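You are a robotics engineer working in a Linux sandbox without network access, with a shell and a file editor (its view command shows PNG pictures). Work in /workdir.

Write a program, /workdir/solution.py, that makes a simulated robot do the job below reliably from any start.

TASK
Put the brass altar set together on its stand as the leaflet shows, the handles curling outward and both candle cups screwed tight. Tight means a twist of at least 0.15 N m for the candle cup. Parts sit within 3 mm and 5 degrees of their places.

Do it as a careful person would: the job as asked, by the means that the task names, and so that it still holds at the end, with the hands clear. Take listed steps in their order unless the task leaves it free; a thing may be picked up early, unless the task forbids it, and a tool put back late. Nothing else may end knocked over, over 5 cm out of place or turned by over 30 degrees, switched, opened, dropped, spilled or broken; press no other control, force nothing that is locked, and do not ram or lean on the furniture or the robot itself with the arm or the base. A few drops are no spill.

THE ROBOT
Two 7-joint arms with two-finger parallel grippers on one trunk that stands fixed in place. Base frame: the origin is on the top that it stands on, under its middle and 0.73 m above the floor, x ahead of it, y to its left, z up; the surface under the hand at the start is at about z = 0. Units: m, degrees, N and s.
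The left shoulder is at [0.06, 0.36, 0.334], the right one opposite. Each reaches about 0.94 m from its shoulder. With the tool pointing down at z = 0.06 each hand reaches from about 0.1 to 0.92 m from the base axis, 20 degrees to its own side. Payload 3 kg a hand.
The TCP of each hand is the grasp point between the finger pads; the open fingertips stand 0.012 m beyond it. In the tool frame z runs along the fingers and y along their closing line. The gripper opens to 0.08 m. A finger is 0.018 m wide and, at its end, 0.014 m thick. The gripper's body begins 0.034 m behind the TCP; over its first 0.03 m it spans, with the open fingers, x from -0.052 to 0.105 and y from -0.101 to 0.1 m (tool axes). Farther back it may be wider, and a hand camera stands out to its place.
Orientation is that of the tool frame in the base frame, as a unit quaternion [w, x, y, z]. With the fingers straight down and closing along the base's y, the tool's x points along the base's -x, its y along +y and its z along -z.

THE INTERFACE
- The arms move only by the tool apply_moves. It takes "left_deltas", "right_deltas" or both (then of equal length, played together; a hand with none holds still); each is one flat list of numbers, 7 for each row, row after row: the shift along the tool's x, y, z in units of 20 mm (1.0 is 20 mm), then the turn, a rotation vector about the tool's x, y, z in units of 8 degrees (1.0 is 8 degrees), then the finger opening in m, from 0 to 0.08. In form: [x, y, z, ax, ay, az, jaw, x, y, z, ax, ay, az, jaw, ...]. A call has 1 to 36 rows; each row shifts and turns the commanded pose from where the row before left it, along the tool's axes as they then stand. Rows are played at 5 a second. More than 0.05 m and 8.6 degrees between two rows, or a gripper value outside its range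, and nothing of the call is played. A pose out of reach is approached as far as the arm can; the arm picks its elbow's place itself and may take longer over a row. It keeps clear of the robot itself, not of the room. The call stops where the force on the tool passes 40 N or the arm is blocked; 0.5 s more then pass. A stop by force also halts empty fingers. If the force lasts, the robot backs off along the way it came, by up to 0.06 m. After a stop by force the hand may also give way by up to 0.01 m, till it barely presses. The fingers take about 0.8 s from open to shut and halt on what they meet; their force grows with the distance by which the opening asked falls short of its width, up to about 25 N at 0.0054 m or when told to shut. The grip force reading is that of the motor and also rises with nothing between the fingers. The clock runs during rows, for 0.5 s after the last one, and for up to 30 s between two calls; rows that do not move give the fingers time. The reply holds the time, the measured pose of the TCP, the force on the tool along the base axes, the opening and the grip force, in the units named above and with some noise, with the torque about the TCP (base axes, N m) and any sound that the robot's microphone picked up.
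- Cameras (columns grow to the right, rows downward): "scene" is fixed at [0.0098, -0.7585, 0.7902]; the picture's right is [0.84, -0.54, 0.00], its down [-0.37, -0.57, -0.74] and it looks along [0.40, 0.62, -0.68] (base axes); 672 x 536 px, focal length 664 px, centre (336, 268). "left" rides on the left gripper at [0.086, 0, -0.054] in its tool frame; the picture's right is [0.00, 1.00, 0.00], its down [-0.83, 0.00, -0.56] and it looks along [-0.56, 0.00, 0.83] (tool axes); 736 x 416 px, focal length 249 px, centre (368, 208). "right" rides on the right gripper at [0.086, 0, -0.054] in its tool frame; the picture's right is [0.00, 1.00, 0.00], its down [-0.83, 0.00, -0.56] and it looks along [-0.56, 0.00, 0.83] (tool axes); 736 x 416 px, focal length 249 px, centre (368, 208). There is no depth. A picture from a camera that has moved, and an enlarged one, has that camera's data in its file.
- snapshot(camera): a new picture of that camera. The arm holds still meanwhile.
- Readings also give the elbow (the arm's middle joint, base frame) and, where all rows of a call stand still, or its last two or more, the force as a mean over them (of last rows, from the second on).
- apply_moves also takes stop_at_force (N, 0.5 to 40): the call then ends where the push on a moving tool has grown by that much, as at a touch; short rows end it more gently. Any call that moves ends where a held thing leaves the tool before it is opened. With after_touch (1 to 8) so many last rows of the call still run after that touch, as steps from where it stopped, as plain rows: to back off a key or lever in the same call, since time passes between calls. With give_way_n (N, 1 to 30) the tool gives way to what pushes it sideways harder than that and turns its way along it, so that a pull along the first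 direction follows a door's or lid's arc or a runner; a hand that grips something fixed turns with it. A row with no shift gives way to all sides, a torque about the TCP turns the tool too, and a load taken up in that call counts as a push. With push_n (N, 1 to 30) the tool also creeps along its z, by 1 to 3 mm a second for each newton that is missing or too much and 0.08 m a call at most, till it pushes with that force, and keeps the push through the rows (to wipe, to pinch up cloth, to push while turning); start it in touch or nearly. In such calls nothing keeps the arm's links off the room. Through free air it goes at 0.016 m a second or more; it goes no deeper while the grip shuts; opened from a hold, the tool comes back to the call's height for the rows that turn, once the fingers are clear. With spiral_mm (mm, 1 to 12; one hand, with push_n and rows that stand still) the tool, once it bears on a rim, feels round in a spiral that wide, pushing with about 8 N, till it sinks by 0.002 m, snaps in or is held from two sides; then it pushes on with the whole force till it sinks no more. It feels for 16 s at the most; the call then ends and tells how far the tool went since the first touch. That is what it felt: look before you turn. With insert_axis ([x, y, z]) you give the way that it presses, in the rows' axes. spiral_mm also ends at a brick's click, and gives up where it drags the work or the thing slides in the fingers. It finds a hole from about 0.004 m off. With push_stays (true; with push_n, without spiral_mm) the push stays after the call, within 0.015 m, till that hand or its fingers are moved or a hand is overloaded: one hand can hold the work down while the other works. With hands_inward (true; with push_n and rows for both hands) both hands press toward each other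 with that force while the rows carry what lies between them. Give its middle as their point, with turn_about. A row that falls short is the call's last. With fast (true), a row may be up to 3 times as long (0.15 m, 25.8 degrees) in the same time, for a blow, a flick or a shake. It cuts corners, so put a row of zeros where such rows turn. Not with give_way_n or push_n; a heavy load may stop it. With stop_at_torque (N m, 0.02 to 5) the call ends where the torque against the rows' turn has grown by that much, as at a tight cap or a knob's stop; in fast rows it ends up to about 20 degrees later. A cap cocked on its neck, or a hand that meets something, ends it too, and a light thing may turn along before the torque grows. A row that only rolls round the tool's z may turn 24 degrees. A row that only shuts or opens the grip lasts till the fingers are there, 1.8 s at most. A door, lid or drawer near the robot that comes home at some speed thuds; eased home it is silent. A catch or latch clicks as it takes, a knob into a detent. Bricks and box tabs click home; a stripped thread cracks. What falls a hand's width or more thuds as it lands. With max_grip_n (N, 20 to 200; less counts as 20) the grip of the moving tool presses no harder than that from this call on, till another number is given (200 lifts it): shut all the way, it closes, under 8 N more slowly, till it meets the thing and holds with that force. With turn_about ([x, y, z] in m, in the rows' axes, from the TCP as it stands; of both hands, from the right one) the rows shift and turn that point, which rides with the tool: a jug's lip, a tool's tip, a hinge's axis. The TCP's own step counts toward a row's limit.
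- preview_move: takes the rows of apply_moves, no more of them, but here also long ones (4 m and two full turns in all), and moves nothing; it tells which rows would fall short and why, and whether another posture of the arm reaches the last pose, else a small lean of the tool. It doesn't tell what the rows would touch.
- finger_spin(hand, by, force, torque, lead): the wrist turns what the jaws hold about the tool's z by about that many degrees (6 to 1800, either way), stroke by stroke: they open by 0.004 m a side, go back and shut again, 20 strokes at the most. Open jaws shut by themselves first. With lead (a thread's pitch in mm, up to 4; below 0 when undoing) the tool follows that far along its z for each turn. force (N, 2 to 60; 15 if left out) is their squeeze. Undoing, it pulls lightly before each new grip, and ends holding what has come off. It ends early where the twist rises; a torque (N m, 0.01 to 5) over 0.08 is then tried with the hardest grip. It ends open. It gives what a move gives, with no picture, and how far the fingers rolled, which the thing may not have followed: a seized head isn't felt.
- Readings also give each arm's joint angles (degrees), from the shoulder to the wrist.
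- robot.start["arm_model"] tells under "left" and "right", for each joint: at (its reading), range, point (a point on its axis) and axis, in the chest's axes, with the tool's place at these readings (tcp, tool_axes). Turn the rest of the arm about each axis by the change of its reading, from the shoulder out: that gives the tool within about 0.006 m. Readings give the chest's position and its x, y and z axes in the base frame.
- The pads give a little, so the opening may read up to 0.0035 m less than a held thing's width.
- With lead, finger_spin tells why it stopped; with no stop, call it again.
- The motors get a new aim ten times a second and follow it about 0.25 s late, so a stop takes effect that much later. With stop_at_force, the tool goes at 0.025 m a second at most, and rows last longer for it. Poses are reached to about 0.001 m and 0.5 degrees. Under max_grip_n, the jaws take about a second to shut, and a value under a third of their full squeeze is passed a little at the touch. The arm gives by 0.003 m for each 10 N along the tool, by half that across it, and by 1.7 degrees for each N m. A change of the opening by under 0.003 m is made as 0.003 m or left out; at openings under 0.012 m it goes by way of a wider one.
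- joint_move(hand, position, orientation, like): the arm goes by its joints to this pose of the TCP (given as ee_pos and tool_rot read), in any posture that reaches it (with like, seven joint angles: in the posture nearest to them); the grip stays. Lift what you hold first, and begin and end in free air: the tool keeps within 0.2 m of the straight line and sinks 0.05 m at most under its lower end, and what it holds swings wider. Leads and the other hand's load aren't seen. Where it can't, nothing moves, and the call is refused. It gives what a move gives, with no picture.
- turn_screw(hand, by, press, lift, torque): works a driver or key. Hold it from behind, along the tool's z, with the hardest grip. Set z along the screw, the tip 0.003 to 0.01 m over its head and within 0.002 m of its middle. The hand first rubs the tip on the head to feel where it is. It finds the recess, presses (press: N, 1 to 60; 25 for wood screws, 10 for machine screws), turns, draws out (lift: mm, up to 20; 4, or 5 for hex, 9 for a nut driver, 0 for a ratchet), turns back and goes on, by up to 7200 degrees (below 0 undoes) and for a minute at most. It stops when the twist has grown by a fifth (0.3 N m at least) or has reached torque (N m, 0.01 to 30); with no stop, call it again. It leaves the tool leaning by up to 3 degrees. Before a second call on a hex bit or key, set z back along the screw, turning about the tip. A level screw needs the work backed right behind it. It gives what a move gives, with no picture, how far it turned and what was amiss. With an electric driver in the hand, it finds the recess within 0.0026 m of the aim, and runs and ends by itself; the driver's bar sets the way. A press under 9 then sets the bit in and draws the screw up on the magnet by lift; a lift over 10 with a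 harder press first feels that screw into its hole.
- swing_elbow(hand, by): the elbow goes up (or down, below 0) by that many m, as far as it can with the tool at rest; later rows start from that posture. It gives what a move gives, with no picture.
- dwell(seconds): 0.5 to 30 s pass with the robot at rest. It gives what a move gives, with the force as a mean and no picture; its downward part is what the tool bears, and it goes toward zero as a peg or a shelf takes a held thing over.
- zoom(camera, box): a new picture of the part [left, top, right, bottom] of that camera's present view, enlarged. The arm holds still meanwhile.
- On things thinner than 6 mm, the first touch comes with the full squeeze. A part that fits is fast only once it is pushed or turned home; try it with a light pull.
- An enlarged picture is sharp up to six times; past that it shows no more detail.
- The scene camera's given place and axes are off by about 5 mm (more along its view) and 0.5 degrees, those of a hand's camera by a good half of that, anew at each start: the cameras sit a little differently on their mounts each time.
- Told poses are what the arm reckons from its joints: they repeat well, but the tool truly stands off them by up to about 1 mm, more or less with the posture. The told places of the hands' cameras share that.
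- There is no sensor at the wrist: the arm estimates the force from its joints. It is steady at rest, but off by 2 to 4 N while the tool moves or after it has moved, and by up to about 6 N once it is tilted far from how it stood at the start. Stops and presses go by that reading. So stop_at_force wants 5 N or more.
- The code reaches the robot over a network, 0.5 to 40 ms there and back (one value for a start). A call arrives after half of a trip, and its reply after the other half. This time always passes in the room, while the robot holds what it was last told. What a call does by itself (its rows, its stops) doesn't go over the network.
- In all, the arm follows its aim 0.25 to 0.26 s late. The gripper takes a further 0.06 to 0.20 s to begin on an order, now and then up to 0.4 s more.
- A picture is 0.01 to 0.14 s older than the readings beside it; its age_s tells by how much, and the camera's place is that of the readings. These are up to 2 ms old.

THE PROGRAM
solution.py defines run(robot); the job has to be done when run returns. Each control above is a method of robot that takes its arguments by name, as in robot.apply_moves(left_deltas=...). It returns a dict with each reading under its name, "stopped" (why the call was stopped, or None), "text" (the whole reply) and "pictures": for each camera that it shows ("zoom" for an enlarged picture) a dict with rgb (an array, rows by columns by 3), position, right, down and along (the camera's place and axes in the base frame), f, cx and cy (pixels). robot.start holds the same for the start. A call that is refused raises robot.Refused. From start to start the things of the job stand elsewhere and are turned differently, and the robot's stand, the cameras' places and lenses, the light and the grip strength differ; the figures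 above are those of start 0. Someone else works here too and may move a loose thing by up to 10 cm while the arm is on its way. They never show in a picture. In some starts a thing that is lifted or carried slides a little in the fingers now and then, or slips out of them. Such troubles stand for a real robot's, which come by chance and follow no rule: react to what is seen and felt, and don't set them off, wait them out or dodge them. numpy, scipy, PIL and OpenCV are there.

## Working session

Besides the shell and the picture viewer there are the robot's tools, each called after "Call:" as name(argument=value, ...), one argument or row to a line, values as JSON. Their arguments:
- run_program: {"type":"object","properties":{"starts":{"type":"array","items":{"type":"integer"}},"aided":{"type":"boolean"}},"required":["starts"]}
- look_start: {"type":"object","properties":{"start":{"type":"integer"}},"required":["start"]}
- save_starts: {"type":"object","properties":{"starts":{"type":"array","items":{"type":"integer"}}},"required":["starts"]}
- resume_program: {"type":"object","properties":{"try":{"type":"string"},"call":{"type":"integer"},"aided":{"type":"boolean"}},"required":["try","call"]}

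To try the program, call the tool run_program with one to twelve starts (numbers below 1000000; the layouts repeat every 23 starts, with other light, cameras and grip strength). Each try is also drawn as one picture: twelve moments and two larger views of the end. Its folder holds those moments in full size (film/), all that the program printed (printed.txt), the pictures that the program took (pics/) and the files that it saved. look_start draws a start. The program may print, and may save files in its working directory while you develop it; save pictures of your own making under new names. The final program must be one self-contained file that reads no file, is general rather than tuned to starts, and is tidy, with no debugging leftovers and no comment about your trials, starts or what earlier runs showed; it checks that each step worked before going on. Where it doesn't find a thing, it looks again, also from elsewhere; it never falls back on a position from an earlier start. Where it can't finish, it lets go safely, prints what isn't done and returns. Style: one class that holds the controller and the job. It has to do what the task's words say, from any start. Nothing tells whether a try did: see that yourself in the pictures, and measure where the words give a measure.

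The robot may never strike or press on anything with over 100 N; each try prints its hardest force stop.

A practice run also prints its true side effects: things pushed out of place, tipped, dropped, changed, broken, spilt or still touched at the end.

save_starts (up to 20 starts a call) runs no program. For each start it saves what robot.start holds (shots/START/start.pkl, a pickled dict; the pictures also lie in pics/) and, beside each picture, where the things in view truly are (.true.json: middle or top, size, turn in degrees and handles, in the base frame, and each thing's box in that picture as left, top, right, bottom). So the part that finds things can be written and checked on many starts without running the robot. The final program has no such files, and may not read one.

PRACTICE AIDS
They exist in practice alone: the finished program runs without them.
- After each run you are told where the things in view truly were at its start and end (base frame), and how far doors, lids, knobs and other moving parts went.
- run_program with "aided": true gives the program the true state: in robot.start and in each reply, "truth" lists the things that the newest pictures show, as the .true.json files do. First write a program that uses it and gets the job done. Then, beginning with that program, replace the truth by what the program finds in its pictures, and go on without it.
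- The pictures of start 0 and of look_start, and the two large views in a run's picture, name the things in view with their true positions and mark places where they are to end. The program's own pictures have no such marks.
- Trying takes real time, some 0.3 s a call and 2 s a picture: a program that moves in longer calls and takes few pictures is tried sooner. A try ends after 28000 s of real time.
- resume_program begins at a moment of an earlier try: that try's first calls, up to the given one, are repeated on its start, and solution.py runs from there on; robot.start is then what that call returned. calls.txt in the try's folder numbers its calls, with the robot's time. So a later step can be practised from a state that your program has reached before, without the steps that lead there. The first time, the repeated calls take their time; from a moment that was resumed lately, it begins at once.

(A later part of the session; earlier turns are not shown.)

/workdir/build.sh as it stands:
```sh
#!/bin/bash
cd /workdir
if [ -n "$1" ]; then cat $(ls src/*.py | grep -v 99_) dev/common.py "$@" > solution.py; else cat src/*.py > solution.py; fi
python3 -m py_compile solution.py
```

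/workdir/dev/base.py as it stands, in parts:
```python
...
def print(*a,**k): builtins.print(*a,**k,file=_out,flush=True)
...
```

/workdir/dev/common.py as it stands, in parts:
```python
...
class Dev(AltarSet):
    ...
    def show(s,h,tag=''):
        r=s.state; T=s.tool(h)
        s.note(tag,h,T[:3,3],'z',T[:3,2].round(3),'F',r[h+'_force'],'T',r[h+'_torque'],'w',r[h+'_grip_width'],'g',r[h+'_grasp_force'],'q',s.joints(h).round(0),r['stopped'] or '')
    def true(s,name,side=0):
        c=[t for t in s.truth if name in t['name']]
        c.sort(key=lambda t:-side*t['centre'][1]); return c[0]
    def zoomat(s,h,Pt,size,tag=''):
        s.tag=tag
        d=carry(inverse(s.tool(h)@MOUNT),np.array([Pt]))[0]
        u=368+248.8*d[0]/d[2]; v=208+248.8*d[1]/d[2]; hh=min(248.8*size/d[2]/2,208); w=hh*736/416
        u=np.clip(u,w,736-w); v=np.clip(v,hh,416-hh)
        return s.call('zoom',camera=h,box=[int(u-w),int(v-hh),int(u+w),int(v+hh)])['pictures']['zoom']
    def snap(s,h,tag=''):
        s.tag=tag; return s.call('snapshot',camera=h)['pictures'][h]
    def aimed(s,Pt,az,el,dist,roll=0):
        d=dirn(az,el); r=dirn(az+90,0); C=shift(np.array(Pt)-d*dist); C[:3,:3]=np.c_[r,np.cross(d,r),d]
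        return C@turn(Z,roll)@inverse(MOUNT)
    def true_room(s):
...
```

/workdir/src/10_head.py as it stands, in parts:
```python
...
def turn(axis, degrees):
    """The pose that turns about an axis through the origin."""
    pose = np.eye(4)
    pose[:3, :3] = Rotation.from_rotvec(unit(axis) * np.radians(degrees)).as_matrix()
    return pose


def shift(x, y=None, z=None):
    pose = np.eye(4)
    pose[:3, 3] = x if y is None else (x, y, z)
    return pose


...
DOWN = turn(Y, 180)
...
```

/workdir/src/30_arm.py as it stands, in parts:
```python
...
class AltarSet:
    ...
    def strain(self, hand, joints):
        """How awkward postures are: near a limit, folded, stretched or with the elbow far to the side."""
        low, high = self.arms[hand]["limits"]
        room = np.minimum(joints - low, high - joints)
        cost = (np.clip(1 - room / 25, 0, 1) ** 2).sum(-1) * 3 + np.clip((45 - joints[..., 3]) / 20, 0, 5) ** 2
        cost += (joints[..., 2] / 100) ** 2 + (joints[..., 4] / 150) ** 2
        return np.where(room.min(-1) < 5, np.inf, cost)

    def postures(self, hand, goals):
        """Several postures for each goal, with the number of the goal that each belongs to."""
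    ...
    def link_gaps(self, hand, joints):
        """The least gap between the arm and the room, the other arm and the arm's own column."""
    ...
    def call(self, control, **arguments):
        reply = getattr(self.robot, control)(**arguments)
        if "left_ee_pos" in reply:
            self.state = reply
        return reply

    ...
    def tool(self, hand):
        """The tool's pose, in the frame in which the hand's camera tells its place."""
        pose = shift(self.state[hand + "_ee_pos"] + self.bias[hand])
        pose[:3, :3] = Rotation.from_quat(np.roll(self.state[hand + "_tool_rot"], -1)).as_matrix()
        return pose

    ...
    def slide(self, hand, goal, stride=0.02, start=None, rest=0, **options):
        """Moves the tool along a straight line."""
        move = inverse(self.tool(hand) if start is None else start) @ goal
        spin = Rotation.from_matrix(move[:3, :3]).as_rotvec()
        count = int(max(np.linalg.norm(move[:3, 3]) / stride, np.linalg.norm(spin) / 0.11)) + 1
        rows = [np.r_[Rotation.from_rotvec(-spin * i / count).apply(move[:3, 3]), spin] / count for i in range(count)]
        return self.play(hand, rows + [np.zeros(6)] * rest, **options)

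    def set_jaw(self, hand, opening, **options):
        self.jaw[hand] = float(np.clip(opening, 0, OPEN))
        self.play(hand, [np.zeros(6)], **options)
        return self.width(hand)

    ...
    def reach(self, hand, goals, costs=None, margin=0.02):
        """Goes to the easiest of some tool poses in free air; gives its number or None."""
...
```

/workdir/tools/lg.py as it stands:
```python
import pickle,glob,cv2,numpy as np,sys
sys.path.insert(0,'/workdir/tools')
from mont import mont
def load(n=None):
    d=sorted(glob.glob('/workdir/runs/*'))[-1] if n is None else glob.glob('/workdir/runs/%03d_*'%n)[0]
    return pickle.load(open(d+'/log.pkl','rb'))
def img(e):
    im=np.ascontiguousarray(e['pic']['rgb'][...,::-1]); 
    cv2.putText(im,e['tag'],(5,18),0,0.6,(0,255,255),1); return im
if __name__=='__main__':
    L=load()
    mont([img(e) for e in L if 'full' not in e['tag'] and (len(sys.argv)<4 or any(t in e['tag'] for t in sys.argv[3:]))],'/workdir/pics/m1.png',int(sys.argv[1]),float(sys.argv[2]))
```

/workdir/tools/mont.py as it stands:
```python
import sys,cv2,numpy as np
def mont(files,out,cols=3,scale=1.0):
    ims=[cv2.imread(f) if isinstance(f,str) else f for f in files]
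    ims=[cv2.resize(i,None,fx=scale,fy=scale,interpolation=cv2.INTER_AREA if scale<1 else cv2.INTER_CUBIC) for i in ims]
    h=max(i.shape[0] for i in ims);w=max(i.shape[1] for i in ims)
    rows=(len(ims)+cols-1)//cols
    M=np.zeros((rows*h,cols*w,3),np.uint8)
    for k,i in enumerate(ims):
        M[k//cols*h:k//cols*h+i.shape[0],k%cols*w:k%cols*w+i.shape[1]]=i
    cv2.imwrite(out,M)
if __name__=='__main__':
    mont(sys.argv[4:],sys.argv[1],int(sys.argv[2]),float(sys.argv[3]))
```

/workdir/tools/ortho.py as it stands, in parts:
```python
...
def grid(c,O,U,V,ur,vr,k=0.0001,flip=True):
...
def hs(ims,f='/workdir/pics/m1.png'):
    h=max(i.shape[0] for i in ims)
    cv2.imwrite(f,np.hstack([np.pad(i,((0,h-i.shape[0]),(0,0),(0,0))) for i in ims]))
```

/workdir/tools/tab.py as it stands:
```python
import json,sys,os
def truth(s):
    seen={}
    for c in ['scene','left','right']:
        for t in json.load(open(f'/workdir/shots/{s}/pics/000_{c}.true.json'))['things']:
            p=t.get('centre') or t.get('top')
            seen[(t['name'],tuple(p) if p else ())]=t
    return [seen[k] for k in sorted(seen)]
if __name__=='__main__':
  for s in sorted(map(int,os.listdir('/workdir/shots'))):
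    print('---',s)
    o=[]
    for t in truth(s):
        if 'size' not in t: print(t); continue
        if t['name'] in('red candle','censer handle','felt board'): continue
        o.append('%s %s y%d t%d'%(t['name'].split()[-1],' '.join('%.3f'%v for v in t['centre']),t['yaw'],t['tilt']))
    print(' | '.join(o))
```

Call:
run_program(
  starts=[9],
  aided=true,
)

```text
start 9: the program ran to its end; ended at 75 s after 91 calls; force stops 0; side effects: none; picture: runs/007_start9/film.png
truly, at the start (base frame, m): brass censer middle [0.473, 0.27, 0.064], turned -90.0 degrees; censer handle middle [0.45, 0.077, 0.049], turned 90.0 degrees; censer handle middle [0.45, -0.087, 0.049], turned -90.0 degrees; censer lid middle [0.353, -0.391, 0.04], turned -97.0 degrees; candlestick stem middle [0.33, 0.215, 0.045], turned -90.0 degrees; drip pan middle [0.279, 0.289, 0.021], turned -35.0 degrees; red candle middle [0.45, 0.155, 0.05], turned -90.0 degrees; candlestick stem middle [0.357, -0.298, 0.045], turned -30.0 degrees; drip pan middle [0.476, -0.231, 0.021], turned 171.0 degrees; red candle middle [0.45, -0.165, 0.05], turned -90.0 degrees; candle cup middle [0.419, 0.386, 0.026], turned 58.0 degrees; candle cup middle [0.44, -0.384, 0.026], turned -124.0 degrees; altar set leaflet middle [0.64, -0.005, 0.133], turned -90.0 degrees; rosewood stand middle [0.335, -0.005, 0.085], turned -90.0 degrees; felt board middle [0.375, -0.005, 0.014], turned -90.0 degrees
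truly, at the end (base frame, m): brass censer middle [0.473, 0.27, 0.064], turned -90.0 degrees; censer handle middle [0.45, 0.077, 0.049], turned 90.0 degrees; censer handle middle [0.45, -0.087, 0.049], turned -90.0 degrees; censer lid middle [0.353, -0.391, 0.04], turned -97.0 degrees; candlestick stem middle [0.33, 0.215, 0.045], turned -90.0 degrees; drip pan middle [0.279, 0.289, 0.021], turned -35.0 degrees; red candle middle [0.45, 0.155, 0.05], turned -90.0 degrees; candlestick stem middle [0.357, -0.298, 0.045], turned -30.0 degrees; drip pan middle [0.476, -0.231, 0.021], turned 171.0 degrees; red candle middle [0.45, -0.165, 0.05], turned -90.0 degrees; candle cup middle [0.419, 0.386, 0.026], turned 58.0 degrees; candle cup middle [0.44, -0.384, 0.026], turned -124.0 degrees; felt board middle [0.375, -0.005, 0.014], turned -90.0 degrees; rosewood stand middle [0.335, -0.005, 0.085], turned -90.0 degrees; altar set leaflet middle [0.64, -0.005, 0.133], turned -90.0 degrees
truly, parts that move: herb spinner crank turns from 0 (shut) to 360 (open) degrees: -0 at the start, -0 to -0 on the way, -0 at the end
```

```bash
cd /workdir; R=$(ls -d runs/* | tail -1); tail -n +3 $R/out.txt | cut -c1-210; python3 tools/lg.py 3 0.8
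```

```text
0.68/0.4 0.70/0.4 0.75/0.4 0.40/0.3 0.40/0.3 0.72/0.3 desc -0.1,0.3 -0.2,-0.5 -0.1,-0.1 0.1,-0.1
0.75/0.3 0.11/0.4 0.14/0.4 0.14/0.4 0.36/0.4 0.65/0.4 desc 0.2,-0.3 0.0,-0.4 -0.3,0.5 -0.8,-0.4
0.57/0.6 0.71/0.4 0.69/0.4 1.04/0.3 0.54/0.3 0.45/0.4 desc -0.3,-0.7 -0.5,-0.3 0.2,-0.2 0.0,0.3
0.59/0.3 0.39/0.3 0.85/0.3 1.13/0.3 0.59/0.3 0.67/0.3 desc -0.2,0.5 -0.1,-0.2 -0.2,0.3 -0.3,0.4
0.73/0.2 0.80/0.2 0.45/0.2 0.07/0.2 0.21/0.2 0.21/0.2 desc -0.2,0.0 -0.1,0.2 0.2,0.1 0.2,0.0
0.55/0.3 0.49/0.3 0.86/0.3 0.55/0.3 0.67/0.3 0.55/0.3 desc -0.3,0.1 0.2,-0.1 -0.1,-0.3 0.1,-0.1
0.48/0.4 0.49/0.3 0.13/0.3 0.13/0.3 0.13/0.3 0.13/0.3 desc 0.1,-0.0 0.2,0.0 -0.2,-0.1 -0.0,-0.1
0.61/0.3 0.30/0.3 0.16/0.3 0.16/0.3 0.24/0.3 0.24/0.3 desc -0.7,0.3 0.1,0.4 0.0,0.4 0.2,0.3
[65 50] stem_side None left [0.419  0.3048 0.1884] z [-0.008 -0.002 -1.   ] F [-1.1, 0.6, -0.3] T [0.04, 0.06, -0.01] w 0.0802 g 0.0 q [  8. -17.   0. 162.   1.  36.   8.] 
[65 50] stem_ob None left [0.419  0.3048 0.1884] z [-0.008 -0.002 -1.   ] F [-1.1, 0.6, -0.3] T [0.04, 0.06, -0.01] w 0.0802 g 0.0 q [  8. -17.   0. 162.   1.  36.   8.] 
[65 50] handle_a None left [0.419  0.3048 0.1884] z [-0.008 -0.002 -1.   ] F [-1.1, 0.6, -0.3] T [0.04, 0.06, -0.01] w 0.0802 g 0.0 q [  8. -17.   0. 162.   1.  36.   8.] 
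[72 55] handle_b 0 left [0.4503 0.1416 0.1437] z [-0.001 -0.349 -0.937] F [0.6, 1.6, -1.4] T [-0.24, 0.22, -0.17] w 0.0802 g 0.0 q [  26.    2.    2.  150.   46.   25. -104.] 
[75 58] handle_c 0 left [0.4502 0.0405 0.1571] z [-0.002  0.531 -0.847] F [-1.5, 0.5, -1.6] T [0.17, 0.04, -0.07] w 0.0802 g 0.0 q [ 48.  20.  -2. 118. -23.  68. -30.] 
[75 58] candle None left [0.4502 0.0405 0.1571] z [-0.002  0.531 -0.847] F [-1.5, 0.5, -1.6] T [0.17, 0.04, -0.07] w 0.0802 g 0.0 q [ 48.  20.  -2. 118. -23.  68. -30.] 
```

View /workdir/pics/m1.png

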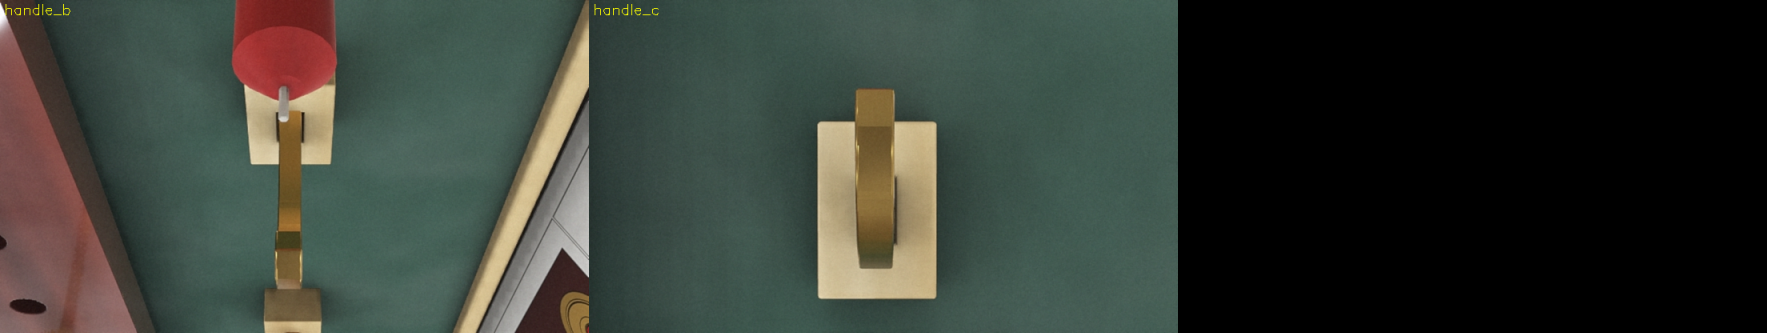

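```bash
cd /workdir
cat > tools/off.py <<'E'
import sys,pickle,types,os,glob,time
sys.path.insert(0,'/workdir/tools')
from tab import truth
os.chdir('/tmp')
src=''.join(open(f).read() for f in sorted(glob.glob('/workdir/src/*.py')) if '99_' not in f)+open('/workdir/dev/common.py').read()
open('/tmp/offsrc.py','w').write(src)
exec(compile(src,'/tmp/offsrc.py','exec'))
def P(*a,**k): print(*a,**k)
def offline(s):
    d=pickle.load(open(f'/workdir/shots/{s%23}/start.pkl','rb')); d['truth']=[t for t in truth(s%23) if 'size' in t]
    return Dev(types.SimpleNamespace(start=d))
E
python3 - <<'E'
exec(open('/workdir/tools/off.py').read())
b=offline(9); b.state['right_joint angles']=[-11,-47,0,152,0,74,-11]
t=time.time()
for z in(0.04,0.2):
  for tilt in(0,20,35):
    print('z',z,'tilt',tilt)
    for r in(0.13,0.16,0.2,0.24,0.28,0.32,0.4,0.7,0.75,0.8):
        G=np.array([shift(0.06+r,0.36,z)@turn(Y,tilt if r<.5 else -tilt)@turn(Z,y)@DOWN for y in range(0,360,30)])
        i,q=b.postures('left',G)
        if not len(i): print(r,'none'); continue
        s=b.strain('left',q); g=b.link_gaps('left',q); k=np.argmin(s+10*(g<0.01))
        print(r,'yaws',len(set(i)),len(set(i[g>0.01])),'strain %.2f gap %.3f'%(s[k],g[k]),q[k].round(0))
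print(time.time()-t)
E
```

```text
z 0.04 tilt 0
0.13 none
0.16 none
0.2 yaws 4 4 strain 2.10 gap 0.039 [  -3.   12.  -16.  165. -131.   -4. -187.]
0.24 none
0.28 yaws 12 12 strain 2.01 gap 0.045 [-26.  11.  10. 168. -63.   2.  46.]
0.32 yaws 12 12 strain 1.31 gap 0.083 [-26.  12.  14. 165. -44.   4.  32.]
0.4 yaws 12 12 strain 0.13 gap 0.181 [  3.  17.  -2. 154.   4.   9.  -3.]
0.7 yaws 12 12 strain 0.00 gap 0.189 [-0. 49.  0. 89.  0. 42. 60.]
0.75 yaws 12 12 strain 0.00 gap 0.189 [-0. 59.  0. 71.  0. 51. 60.]
0.8 yaws 10 10 strain 0.28 gap 0.189 [   0.   78.   -0.   36.    0.   67. -180.]
z 0.04 tilt 20
0.13 none
0.16 none
0.2 none
0.24 yaws 2 2 strain 3.16 gap 0.080 [ 89.  31. -69. 165.  58.  42. 111.]
0.28 yaws 12 12 strain 0.90 gap 0.126 [  0.   9.  -0. 163.  -0.  28.   0.]
0.32 yaws 12 12 strain 0.22 gap 0.166 [  0.  13.  -0. 156.  -0.  32.  -0.]
0.4 yaws 12 12 strain 0.00 gap 0.207 [  0.  20.   0. 141.  -0.  39.  30.]
0.7 yaws 12 12 strain 0.00 gap 0.146 [  0.  46.   0. 105.   0.  10. -90.]
0.75 yaws 12 12 strain 0.00 gap 0.146 [  0.  52.   0.  91.   0.  17. -90.]
0.8 yaws 12 12 strain 0.00 gap 0.146 [  0.  61.   0.  74.   0.  25. -90.]
z 0.04 tilt 35
0.13 none
0.16 yaws 2 2 strain 3.83 gap 0.061 [ 94.  38. -70. 168.  56.  57. 111.]
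0.2 yaws 12 12 strain 1.41 gap 0.073 [  0.   8.  -0. 166.  -0.  40.   0.]
0.24 yaws 12 12 strain 0.51 gap 0.113 [  0.  12.  -0. 159.  -0.  44.  -0.]
0.28 yaws 12 12 strain 0.05 gap 0.153 [  0.  15.  -0. 152.  -0.  47.  -0.]
0.32 yaws 12 12 strain 0.00 gap 0.193 [  0.  19.  -0. 145.  -0.  51.  -0.]
0.4 yaws 12 12 strain 0.00 gap 0.202 [ -0.  27.   0. 129.   0.  59.  60.]
0.7 yaws 12 12 strain 0.13 gap 0.101 [  0.  48.   0. 110.   0. -13.  -0.]
0.75 yaws 12 12 strain 0.00 gap 0.101 [  0.  53.   0.  98.   0.  -6. -90.]
0.8 yaws 12 12 strain 0.00 gap 0.101 [  0.  60.   0.  83.   0.   1. -90.]
z 0.2 tilt 0
0.13 none
0.16 none
0.2 none
0.24 none
0.28 none
0.32 yaws 12 12 strain 1.84 gap 0.109 [ 17. -29. -20. 168. -15.  40.  11.]
0.4 yaws 12 12 strain 0.17 gap 0.183 [  0. -13.  -0. 155.  -0.  38.   0.]
0.7 yaws 12 12 strain 0.00 gap 0.349 [-0. 34.  0. 89.  0. 57. 60.]
0.75 yaws 12 12 strain 0.00 gap 0.349 [-0. 45.  0. 71.  0. 64. 60.]
0.8 yaws 10 10 strain 0.11 gap 0.338 [  -0.   63.    1.   38.   -0.   78. -180.]
z 0.2 tilt 20
0.13 none
0.16 none
0.2 none
0.24 yaws 12 12 strain 1.78 gap 0.086 [  0. -32.  -0. 168.  -0.  64.   0.]
0.28 yaws 12 12 strain 0.76 gap 0.126 [  0. -23.  -0. 162.  -0.  62.   0.]
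0.32 yaws 12 12 strain 0.16 gap 0.166 [  0. -16.  -0. 155.  -0.  61.   0.]
0.4 yaws 10 10 strain 0.00 gap 0.243 [  0.  -2.  -0. 140.   0.  62.  30.]
0.7 yaws 12 12 strain 0.00 gap 0.306 [  0.  27.   0. 108.   0.  25. -90.]
0.75 yaws 12 12 strain 0.00 gap 0.306 [  0.  35.   0.  95.   0.  30. -90.]
0.8 yaws 12 12 strain 0.00 gap 0.306 [  0.  44.   0.  79.   0.  37. -90.]
z 0.2 tilt 35
0.13 none
0.16 yaws 2 2 strain 3.06 gap 0.041 [  56.  -68.  -67.  168.  -39.   99. -197.]
0.2 yaws 12 12 strain 1.30 gap 0.073 [  0. -27.  -0. 165.  -0.  76.   0.]
0.24 yaws 12 12 strain 0.45 gap 0.113 [  0. -19.  -0. 159.  -0.  75.   0.]
0.28 yaws 12 12 strain 0.03 gap 0.153 [  0. -12.  -0. 152.  -0.  75.   0.]
0.32 yaws 10 10 strain 0.00 gap 0.193 [  0.  -5.  -0. 144.   0.  76.  -0.]
0.4 yaws 12 12 strain 0.00 gap 0.284 [  0.   7.   0. 129.   0.  79.  60.]
0.7 yaws 12 12 strain 0.00 gap 0.261 [  0.  27.   0. 117.   0.   1. -90.]
0.75 yaws 12 12 strain 0.00 gap 0.261 [  0.  33.   0. 105.   0.   6. -90.]
0.8 yaws 12 12 strain 0.00 gap 0.261 [  0.  41.   0.  91.   0.  13. -90.]
1.6102337837219238
```

```bash
cd /workdir; cat > dev/e4.py <<'E'
def job(b):
    b.true_room(); n=len(b.room)
    for h,sg in(('left',1),('right',-1)):
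        i=b.reach(h,[shift(0.40,sg*0.42,0.38)@DOWN])
    h='right'
    for name,dz,dy,yaw in(('handle',0.012,0.004,90),('stem',0.024,0,0),('red candle',0.024,0,90)):
        c=np.array(b.true(name,-1)['centre']); G=shift(c+[0,dy,dz])@turn(Z,yaw)@DOWN
        b.tag=name
        i=b.reach(h,[shift(0,0,0.11)@G]); b.show(h,'hover %s'%i)
        b.set_jaw(h,0.05)
        b.slide(h,G,stop_at_force=10); b.show(h,'down')
        b.zoomat(h,c,0.1,name+'_pre_full')
        b.set_jaw(h,0); b.show(h,'shut')
        b.slide(h,shift(0,0,0.11)@G); b.show(h,'up')
        b.call('dwell',seconds=1); b.show(h,'up')
        b.snap(h,name+'_held_full')
        b.zoomat(h,b.tool(h)[:3,3]-Z*dz,0.1,name+'_held')
        i=b.reach(h,[shift(0.42,-0.08,0.30)@turn(Z,0)@DOWN]); b.show(h,'show %s'%i)
        Pt=b.tool(h)[:3,3]-Z*dz
        if name=='handle':
            i=b.reach('left',[b.aimed(Pt,az,el,0.27) for az in(-90,) for el in(0,)],margin=0.0); b.show('left','look %s'%i)
        b.zoomat('left',Pt,0.09,name+'_y')
        b.slide(h,b.tool(h)@turn(Z,90)); b.show(h,'turned')
        b.zoomat('left',Pt,0.09,name+'_x')
        b.slide(h,b.tool(h)@turn(Z,-90))
        i=b.reach(h,[shift(0,0,0.11)@G]); b.show(h,'hover %s'%i)
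        b.slide(h,shift(0,0,0.03)@G)
        b.slide(h,G,stop_at_force=8); b.show(h,'down')
        b.set_jaw(h,0.05); b.slide(h,shift(0,0,0.11)@G)
E
./build.sh dev/e4.py
```

```text
(no output)
```

Call:
run_program(
  starts=[9],
  aided=true,
)

```text
start 9: the program ran to its end; ended at 96 s after 61 calls; force stops 1, the hardest at 40 N; side effects: none; picture: runs/008_start9/film.png
truly, at the start (base frame, m): brass censer middle [0.473, 0.27, 0.064], turned -90.0 degrees; censer handle middle [0.45, 0.077, 0.049], turned 90.0 degrees; censer handle middle [0.45, -0.087, 0.049], turned -90.0 degrees; censer lid middle [0.353, -0.391, 0.04], turned -97.0 degrees; candlestick stem middle [0.33, 0.215, 0.045], turned -90.0 degrees; drip pan middle [0.279, 0.289, 0.021], turned -35.0 degrees; red candle middle [0.45, 0.155, 0.05], turned -90.0 degrees; candlestick stem middle [0.357, -0.298, 0.045], turned -30.0 degrees; drip pan middle [0.476, -0.231, 0.021], turned 171.0 degrees; red candle middle [0.45, -0.165, 0.05], turned -90.0 degrees; candle cup middle [0.419, 0.386, 0.026], turned 58.0 degrees; candle cup middle [0.44, -0.384, 0.026], turned -124.0 degrees; altar set leaflet middle [0.64, -0.005, 0.133], turned -90.0 degrees; rosewood stand middle [0.335, -0.005, 0.085], turned -90.0 degrees; felt board middle [0.375, -0.005, 0.014], turned -90.0 degrees
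truly, at the end (base frame, m): brass censer middle [0.473, 0.27, 0.064], turned -90.0 degrees; censer handle middle [0.45, 0.076, 0.049], turned 90.0 degrees; censer handle middle [0.45, -0.087, 0.049], turned -90.0 degrees; censer lid middle [0.353, -0.391, 0.04], turned -97.0 degrees; candlestick stem middle [0.33, 0.215, 0.045], turned -90.0 degrees; drip pan middle [0.279, 0.289, 0.021], turned -35.0 degrees; red candle middle [0.45, 0.155, 0.05], turned -90.0 degrees; candlestick stem middle [0.357, -0.298, 0.045], turned -30.0 degrees; drip pan middle [0.476, -0.231, 0.021], turned 171.0 degrees; red candle middle [0.45, -0.164, 0.05], turned -90.0 degrees; candle cup middle [0.422, 0.384, 0.026], turned -32.0 degrees; candle cup middle [0.443, -0.386, 0.026], turned -34.0 degrees; rosewood stand middle [0.335, -0.005, 0.085], turned -90.0 degrees; felt board middle [0.375, -0.005, 0.014], turned -90.0 degrees; altar set leaflet middle [0.64, -0.005, 0.133], turned -90.0 degrees
truly, parts that move: herb spinner crank turns from 0 (shut) to 360 (open) degrees: -0 at the start, -0 to -0 on the way, -0 at the end
```

```bash
cd /workdir; R=$(ls -d runs/* | tail -1); cat $R/out.txt | cut -c1-190; python3 tools/lg.py 3 0.8
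```

```text
[9 6] hover 0 right [ 0.4495 -0.0831  0.1713] z [ 0.  0. -1.] F [2.1, -0.9, 0.3] T [0.02, 0.04, -0.02] w 0.0802 g 0.0 q [ 26.   4.  10. 141.  -1.  35. -54.] 
[15 9] down right [ 0.4495 -0.0825  0.0609] z [ 0. -0. -1.] F [0.3, 1.0, 1.7] T [-0.2, -0.05, 0.19] w 0.0502 g 0.0 q [ 27.  20.   7. 141.  -8.  20. -49.] 
[16 12] shut right [ 0.4495 -0.0825  0.0599] z [ 0. -0. -1.] F [0.1, 0.5, 2.0] T [-0.14, -0.12, 0.09] w 0.0061 g 43.2 q [ 27.  20.   7. 141.  -8.  19. -49.] 
[18 15] up right [ 0.45   -0.0839  0.1714] z [ 0.001  0.001 -1.   ] F [0.3, -0.2, 1.4] T [-0.05, -0.1, -0.14] w 0.0061 g 42.9 q [ 24.   3.  11. 142.  -1.  35. -54.] 
[19 16] up right [ 0.4502 -0.0838  0.1712] z [ 0.001  0.001 -1.   ] F [0.2, -0.2, 1.3] T [-0.07, -0.09, -0.15] w 0.0061 g 42.2 q [ 24.   4.  11. 142.  -1.  35. -54.] 
[22 21] show 0 right [ 0.4199 -0.0802  0.2999] z [-0.002 -0.002 -1.   ] F [1.0, 1.7, 0.2] T [-0.18, 0.02, -0.13] w 0.0061 g 42.7 q [ 22. -14.  16. 138.   4.  55.  34.] 
[26 27] look 0 left [0.42   0.0968 0.3287] z [-0.001 -0.826 -0.563] F [0.9, 2.4, -2.3] T [-0.56, 0.38, -0.17] w 0.0802 g 0.0 q [  24.  -23.   -2.  152.   72.   53. -116.] 
[30 33] turned right [ 0.42   -0.0798  0.3001] z [ 0.003 -0.003 -1.   ] F [0.8, -0.2, 0.6] T [-0.03, 0.0, -0.02] w 0.0061 g 42.8 q [  0. -17.  37. 138.  12.  56. 119.] 
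[38 46] hover 0 right [ 0.4494 -0.0829  0.1705] z [ 0.  0. -1.] F [2.2, -0.9, 1.6] T [0.01, 0.18, 0.15] w 0.0061 g 43.0 q [ 22.   4.  13. 141.  -1.  35. -54.] 
[41 50] down right [ 0.4499 -0.0829  0.0615] z [ 0.003  0.    -1.   ] F [0.9, 0.0, 0.2] T [-0.05, -0.02, 0.14] w 0.0061 g 43.0 q [ 22.  20.  11. 141. -12.  20. -46.] 
[45 54] hover None right [ 0.4503 -0.0829  0.171 ] z [-0.006  0.003 -1.   ] F [1.5, -1.1, 0.7] T [0.01, 0.01, -0.28] w 0.0498 g 0.1 q [ 18.   4.  17. 141.  -1.  35. -54.] 
[51 59] down right [ 0.4047 -0.189   0.122 ] z [-0.01   0.009 -1.   ] F [-0.4, -0.3, 4.6] T [0.03, 0.1, 0.03] w 0.0498 g 0.1 q [ 14.  -2.  12. 159.   3.  23. -21.] stopped in row 8 (right ha
[53 62] shut right [ 0.4053 -0.1882  0.1218] z [-0.009  0.011 -1.   ] F [-0.9, -0.5, 6.4] T [0.27, 0.23, 0.02] w 0.0 g 32.8 q [ 14.  -2.  12. 159.   3.  23. -22.] 
[55 64] up right [ 0.3555 -0.2978  0.1784] z [ 0.006 -0.012 -1.   ] F [1.0, 0.1, 1.3] T [-0.06, 0.2, -0.11] w 0.0 g 32.4 q [  4. -28.  10. 173.   7.  35.   8.] 
[56 64] up right [ 0.3557 -0.298   0.1788] z [ 0.006 -0.01  -1.   ] F [0.6, 0.8, 1.9] T [-0.12, 0.13, -0.13] w 0.0 g 32.6 q [  4. -28.  10. 173.   7.  35.   8.] 
[56 66] show None right [ 0.3557 -0.298   0.1788] z [ 0.006 -0.01  -1.   ] F [0.6, 0.8, 1.9] T [-0.12, 0.13, -0.13] w 0.0 g 32.6 q [  4. -28.  10. 173.   7.  35.   8.] 
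[60 68] turned right [ 0.356  -0.2981  0.1787] z [ 0.007 -0.013 -1.   ] F [0.7, 0.5, 1.0] T [-0.1, -0.02, -0.16] w 0.0 g 32.5 q [-10. -30.  29. 172.  22.  37.  87.] 
[64 71] hover None right [ 0.3561 -0.2978  0.1787] z [ 0.004 -0.008 -1.   ] F [0.0, 0.1, -0.4] T [-0.03, -0.09, -0.07] w 0.0 g 32.3 q [  5. -28.   9. 173.   6.  35.   8.] 
[66 73] down right [ 0.3582 -0.2978  0.0921] z [ 0.004 -0.002 -1.   ] F [0.4, -0.3, 1.6] T [-0.06, -0.02, -0.09] w 0.0004 g 0.1 q [  2.  -5.  11. 173.   4.  12.  10.] stopped in row 1 (right
[72 78] hover 0 right [ 0.4498 -0.1652  0.1836] z [ 0.001 -0.001 -1.   ] F [-0.3, -2.2, 2.2] T [0.15, -0.19, 0.03] w 0.0498 g 0.2 q [ 14.  -5.  12. 149.   2.  35. -64.] 
[77 82] down right [ 0.4501 -0.1654  0.0737] z [ 0.001 -0.001 -1.   ] F [1.5, -0.6, 1.6] T [-0.05, 0.14, 0.12] w 0.0498 g 0.0 q [ 15.  14.  10. 149.  -8.  18. -58.] 
[78 84] shut right [ 0.4502 -0.1653  0.0738] z [ 0.001 -0.001 -1.   ] F [1.4, -0.6, 1.9] T [-0.03, 0.13, 0.12] w 0.016 g 42.8 q [ 15.  14.  10. 149.  -8.  18. -58.] 
[80 86] up right [ 0.45   -0.1658  0.185 ] z [-0.003  0.003 -1.   ] F [1.5, 0.1, -0.3] T [-0.1, 0.13, -0.32] w 0.016 g 43.3 q [ 13.  -5.  13. 149.   2.  36. -65.] 
[82 88] up right [ 0.4501 -0.1658  0.1846] z [-0.003  0.003 -1.   ] F [1.5, 0.1, -0.3] T [-0.09, 0.13, -0.32] w 0.016 g 42.9 q [ 13.  -5.  13. 149.   2.  36. -65.] 
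[82 89] show None right [ 0.4501 -0.1658  0.1846] z [-0.003  0.003 -1.   ] F [1.5, 0.1, -0.3] T [-0.09, 0.13, -0.32] w 0.016 g 42.9 q [ 13.  -5.  13. 149.   2.  36. -65.] 
[86 94] turned right [ 0.4501 -0.1655  0.1845] z [-0.002  0.006 -1.   ] F [-0.3, 0.4, 1.6] T [-0.15, -0.08, -0.1] w 0.016 g 43.4 q [  9.  -5.  18. 149.   3.  36.  24.] 
[90 99] hover 0 right [ 0.4502 -0.1658  0.1844] z [ 0.  0. -1.] F [-0.6, 0.9, 1.2] T [-0.13, -0.07, -0.18] w 0.016 g 43.3 q [ 14.  -5.  13. 149.   2.  36. -64.] 
[93 103] down right [ 0.4501 -0.1644  0.0742] z [ 0. -0. -1.] F [0.2, -0.9, 1.3] T [0.03, -0.16, 0.23] w 0.016 g 43.5 q [ 15.  14.  10. 149.  -8.  18. -58.] 
```

View /workdir/pics/m1.png

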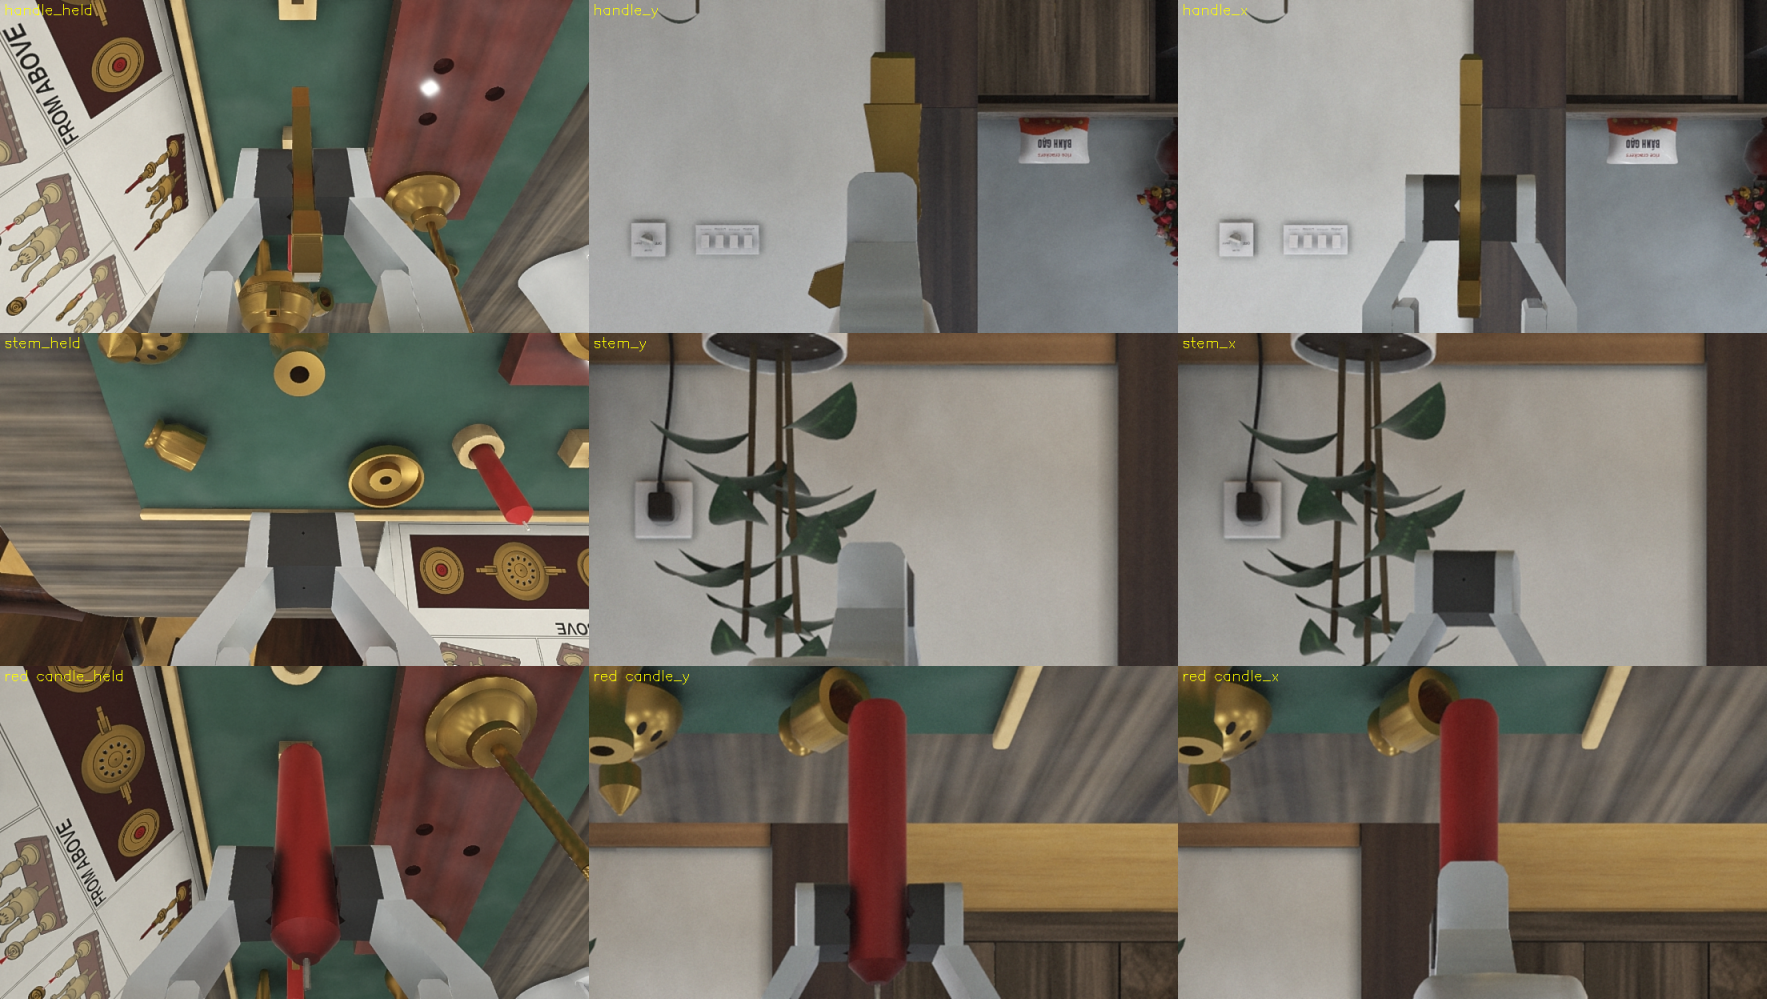

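```bash
cd /workdir
cat > dev/e5.py <<'E'
def job(b):
    b.true_room()
    def park(h): b.reach(h,[shift(0.40,(0.42 if h=='left' else -0.42),0.38)@DOWN])
    def look(h,Pt,azs,el,dist,size,tag):
        i=b.reach(h,[b.aimed(Pt,az,el,dist) for az in azs],margin=0.015); b.show(h,tag+' %s'%i)
        if i is not None: b.zoomat(h,Pt,size,tag)
        return i
    park('left');park('right')
    st=np.array(b.true('rosewood')['centre'])
    for h,sg in(('left',1),('right',-1)):
        for az,el,d in((0,65,.3),(0,88,.26),(0,75,.4),(-90,60,.33),(-90,85,.3),(90,60,.33),(90,85,.3),(180,60,.3),(180,80,.3),(135,45,.3),(-135,45,.3)):
            if look(h,st,[az,az-20,az+20],el,d,0.25,'cal_full') is not None and el==65: b.snap(h,'cal1_full')
        S=np.array(b.true('stem',sg)['centre'])
        look(h,S,range(0,360,30),89,0.2,0.085,'stem_top')
        look(h,S,range(0,360,30),55,0.2,0.085,'stem_ob')
        Hd=np.array(b.true('handle',-sg)['centre'])
        look(h,Hd,range(-40,41,10),50,0.25,0.09,'handle_a')
        if h=='left':
            C=np.array(b.true('brass censer')['centre'])
            look(h,C,range(0,360,30),89,0.25,0.15,'censer_a')
            look(h,C,range(-100,-60,10),50,0.22,0.15,'censer_b')
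        park(h)
E
./build.sh dev/e5.py
```

```text
(no output)
```

Call:
run_program(
  starts=[0],
  aided=true,
)

```text
start 0: the program ran to its end; ended at 119 s after 95 calls; force stops 0; side effects: none; picture: runs/009_start0/film.png
truly, at the start (base frame, m): brass censer middle [0.631, 0.329, 0.042], turned 97.0 degrees; censer handle middle [0.45, 0.077, 0.049], turned 90.0 degrees; censer handle middle [0.45, -0.086, 0.049], turned -90.0 degrees; censer lid middle [0.284, -0.397, 0.04], turned 67.0 degrees; candlestick stem middle [0.295, 0.49, 0.015], turned 175.0 degrees; drip pan middle [0.255, 0.259, 0.021], turned 28.0 degrees; red candle middle [0.45, 0.155, 0.05], turned -90.0 degrees; candlestick stem middle [0.464, -0.512, 0.015], turned 0.0 degrees; drip pan middle [0.423, -0.371, 0.021], turned -177.0 degrees; red candle middle [0.45, -0.165, 0.05], turned -90.0 degrees; candle cup middle [0.399, 0.235, 0.026], turned 43.0 degrees; candle cup middle [0.503, -0.286, 0.026], turned 39.0 degrees; altar set leaflet middle [0.64, -0.005, 0.133], turned -90.0 degrees; rosewood stand middle [0.335, -0.005, 0.085], turned -90.0 degrees; felt board middle [0.375, -0.005, 0.014], turned -90.0 degrees
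truly, at the end (base frame, m): brass censer middle [0.631, 0.329, 0.042], turned 97.0 degrees; censer handle middle [0.45, 0.077, 0.049], turned 90.0 degrees; censer handle middle [0.45, -0.086, 0.049], turned -90.0 degrees; censer lid middle [0.284, -0.397, 0.04], turned 67.0 degrees; candlestick stem middle [0.295, 0.49, 0.015], turned 175.0 degrees; drip pan middle [0.255, 0.259, 0.021], turned 28.0 degrees; red candle middle [0.45, 0.155, 0.05], turned -90.0 degrees; candlestick stem middle [0.464, -0.512, 0.015], turned 0.0 degrees; drip pan middle [0.423, -0.371, 0.021], turned -177.0 degrees; red candle middle [0.45, -0.165, 0.05], turned -90.0 degrees; candle cup middle [0.399, 0.235, 0.026], turned 43.0 degrees; candle cup middle [0.503, -0.286, 0.026], turned 39.0 degrees
```

```bash
cd /workdir; R=$(ls -d runs/* | tail -1); cat $R/out.txt | awk '{print $1,$2,$3,$4,$5}' | tr '\n' ';'; python3 - <<'E'
import sys; sys.path.insert(0,'/workdir/tools')
from ortho import *
from lg import load
L={e['tag']:e for e in load(5)}; M={e['tag']:e for e in load(8)}; N=load(9)
from scipy.spatial.transform import Rotation as Rot
a=np.radians(10)
ims=[grid(L['cup_top']['pic'],[0.387,0.412,0.026],[np.sin(a),-np.cos(a),0],[np.cos(a),np.sin(a),0],(-22,18),(-25,22),k=0.00008)]
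ims.append(grid(L['pan_side']['pic'],[0.407,-0.402,0.012],[1,0,0],[0,0,1],(-35,32),(-8,25),k=0.00012))
e=M['handle_y']; p=np.array(e['read']['right_ee_pos'])
ims.append(grid(e['pic'],p,[-1,0,0],[0,0,1],(-20,25),(-52,30),k=0.00014))
e=[e for e in N if e['tag']=='stem_top'][-1]; print(e['cam'])
ims.append(grid(e['pic'],[0.464,-0.512,0.015],[0,-1,0],[1,0,0],(-25,25),(-42,42),k=0.00014))
hs(ims)
mont([np.ascontiguousarray(e['pic']['rgb'][...,::-1]) for e in N if e['tag'][:6] in('handle','censer')],'/workdir/pics/m2.png',4,0.6)
E
```

```text
[8 5] cal_full 1 left;[9 7] cal_full 0 left;[11 9] cal_full 1 left;[13 10] cal_full 2 left;[15 13] cal_full 2 left;[22 17] cal_full 2 left;[31 24] cal_full 1 left;[38 29] cal_full 2 left;[39 30] cal_full 0 left;[42 33] cal_full 2 left;[44 34] cal_full 1 left;[48 37] stem_top 0 left;[48 38] stem_ob None left;[51 40] handle_a 0 left;[57 45] censer_a 1 left;[61 48] censer_b 3 left;[67 53] cal_full 2 right;[69 55] cal_full 0 right;[70 57] cal_full 2 right;[78 63] cal_full 1 right;[87 70] cal_full 2 right;[91 73] cal_full 1 right;[93 75] cal_full 0 right;[96 77] cal_full 1 right;[98 79] cal_full 0 right;[99 80] cal_full 1 right;[102 83] cal_full 1 right;[108 88] stem_top 0 right;[112 91] stem_ob 2 right;[116 94] handle_a 8 right;right
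```

View /workdir/pics/m1.png

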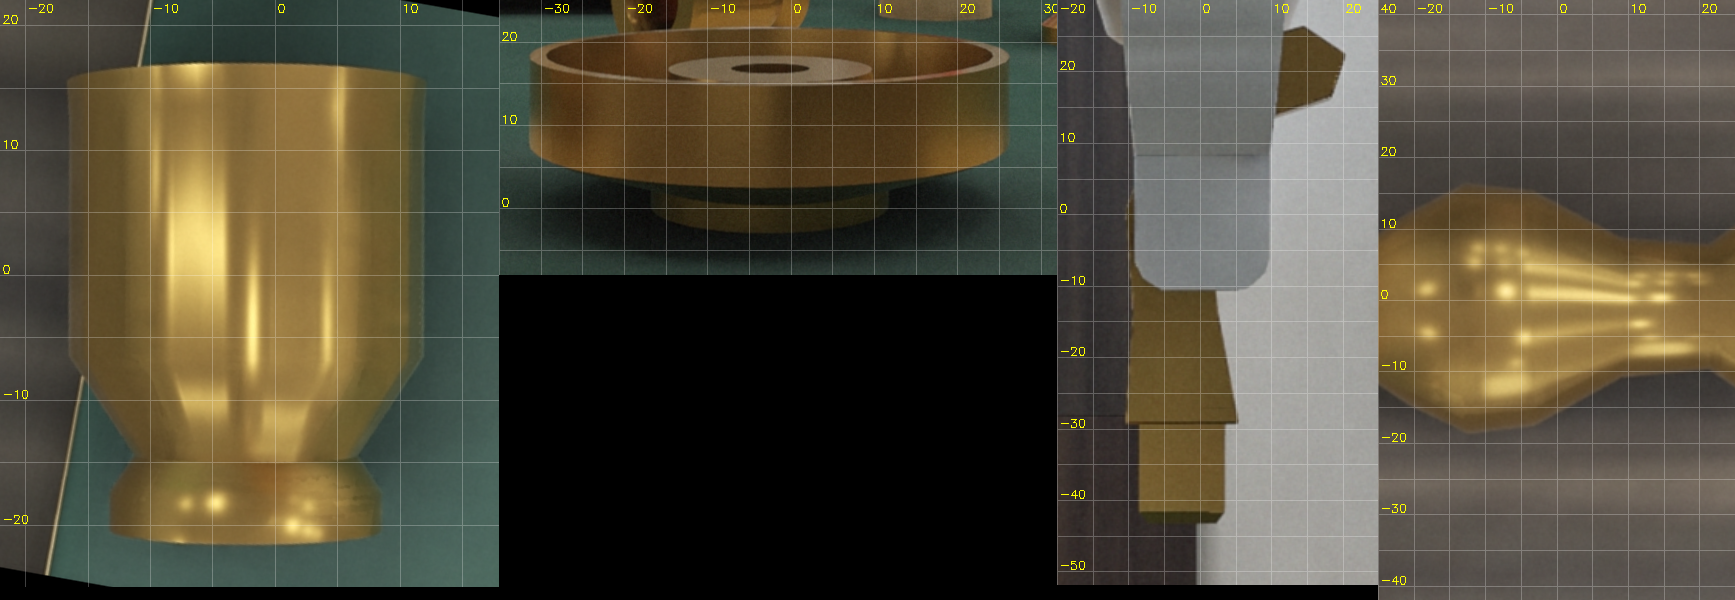

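View /workdir/pics/m2.png

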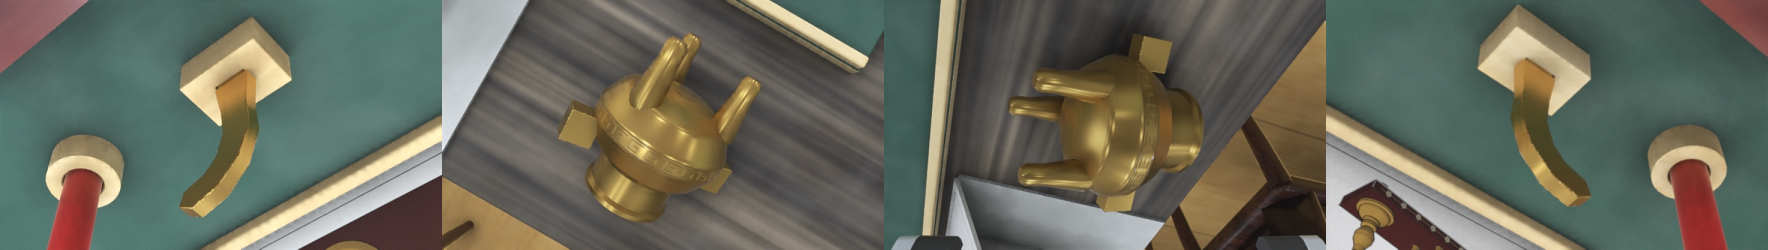

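```bash
cd /workdir; python3 - <<'E'
import sys; sys.path.insert(0,'/workdir/tools')
from ortho import *
from lg import load
N=load(9);M={e['tag']:e for e in load(8)}
e=[e for e in N if e['tag']=='stem_top'][-1]
ims=[grid(e['pic'],[0.464,-0.512,0.015],[-1,0,0],[0,-1,0],(-22,22),(-40,40),k=0.00011)]
e=[e for e in N if e['tag']=='handle_a'][0]
ims.append(grid(e['pic'],[0.447,-0.080,0.014],[0,-1,0],[0,0,1],(-15,35),(-2,78),k=0.00011))
e=[e for e in N if e['tag']=='handle_a'][1]
ims.append(grid(e['pic'],[0.447,0.070,0.014],[0,1,0],[0,0,1],(-15,35),(-2,78),k=0.00011))
e=M['red candle_x']; p=np.array(e['read']['right_ee_pos']); c=e['pic']; d=p-c['position']; d/=np.linalg.norm(d); print(d)
e=M['red candle_y']
ims.append(grid(e['pic'],p,[-1,0,0],[0,0,1],(-15,15),(-68,22),k=0.000125))
hs(ims)
E
```

```text
[ 0.0792217  -0.95712747 -0.27862326]
```

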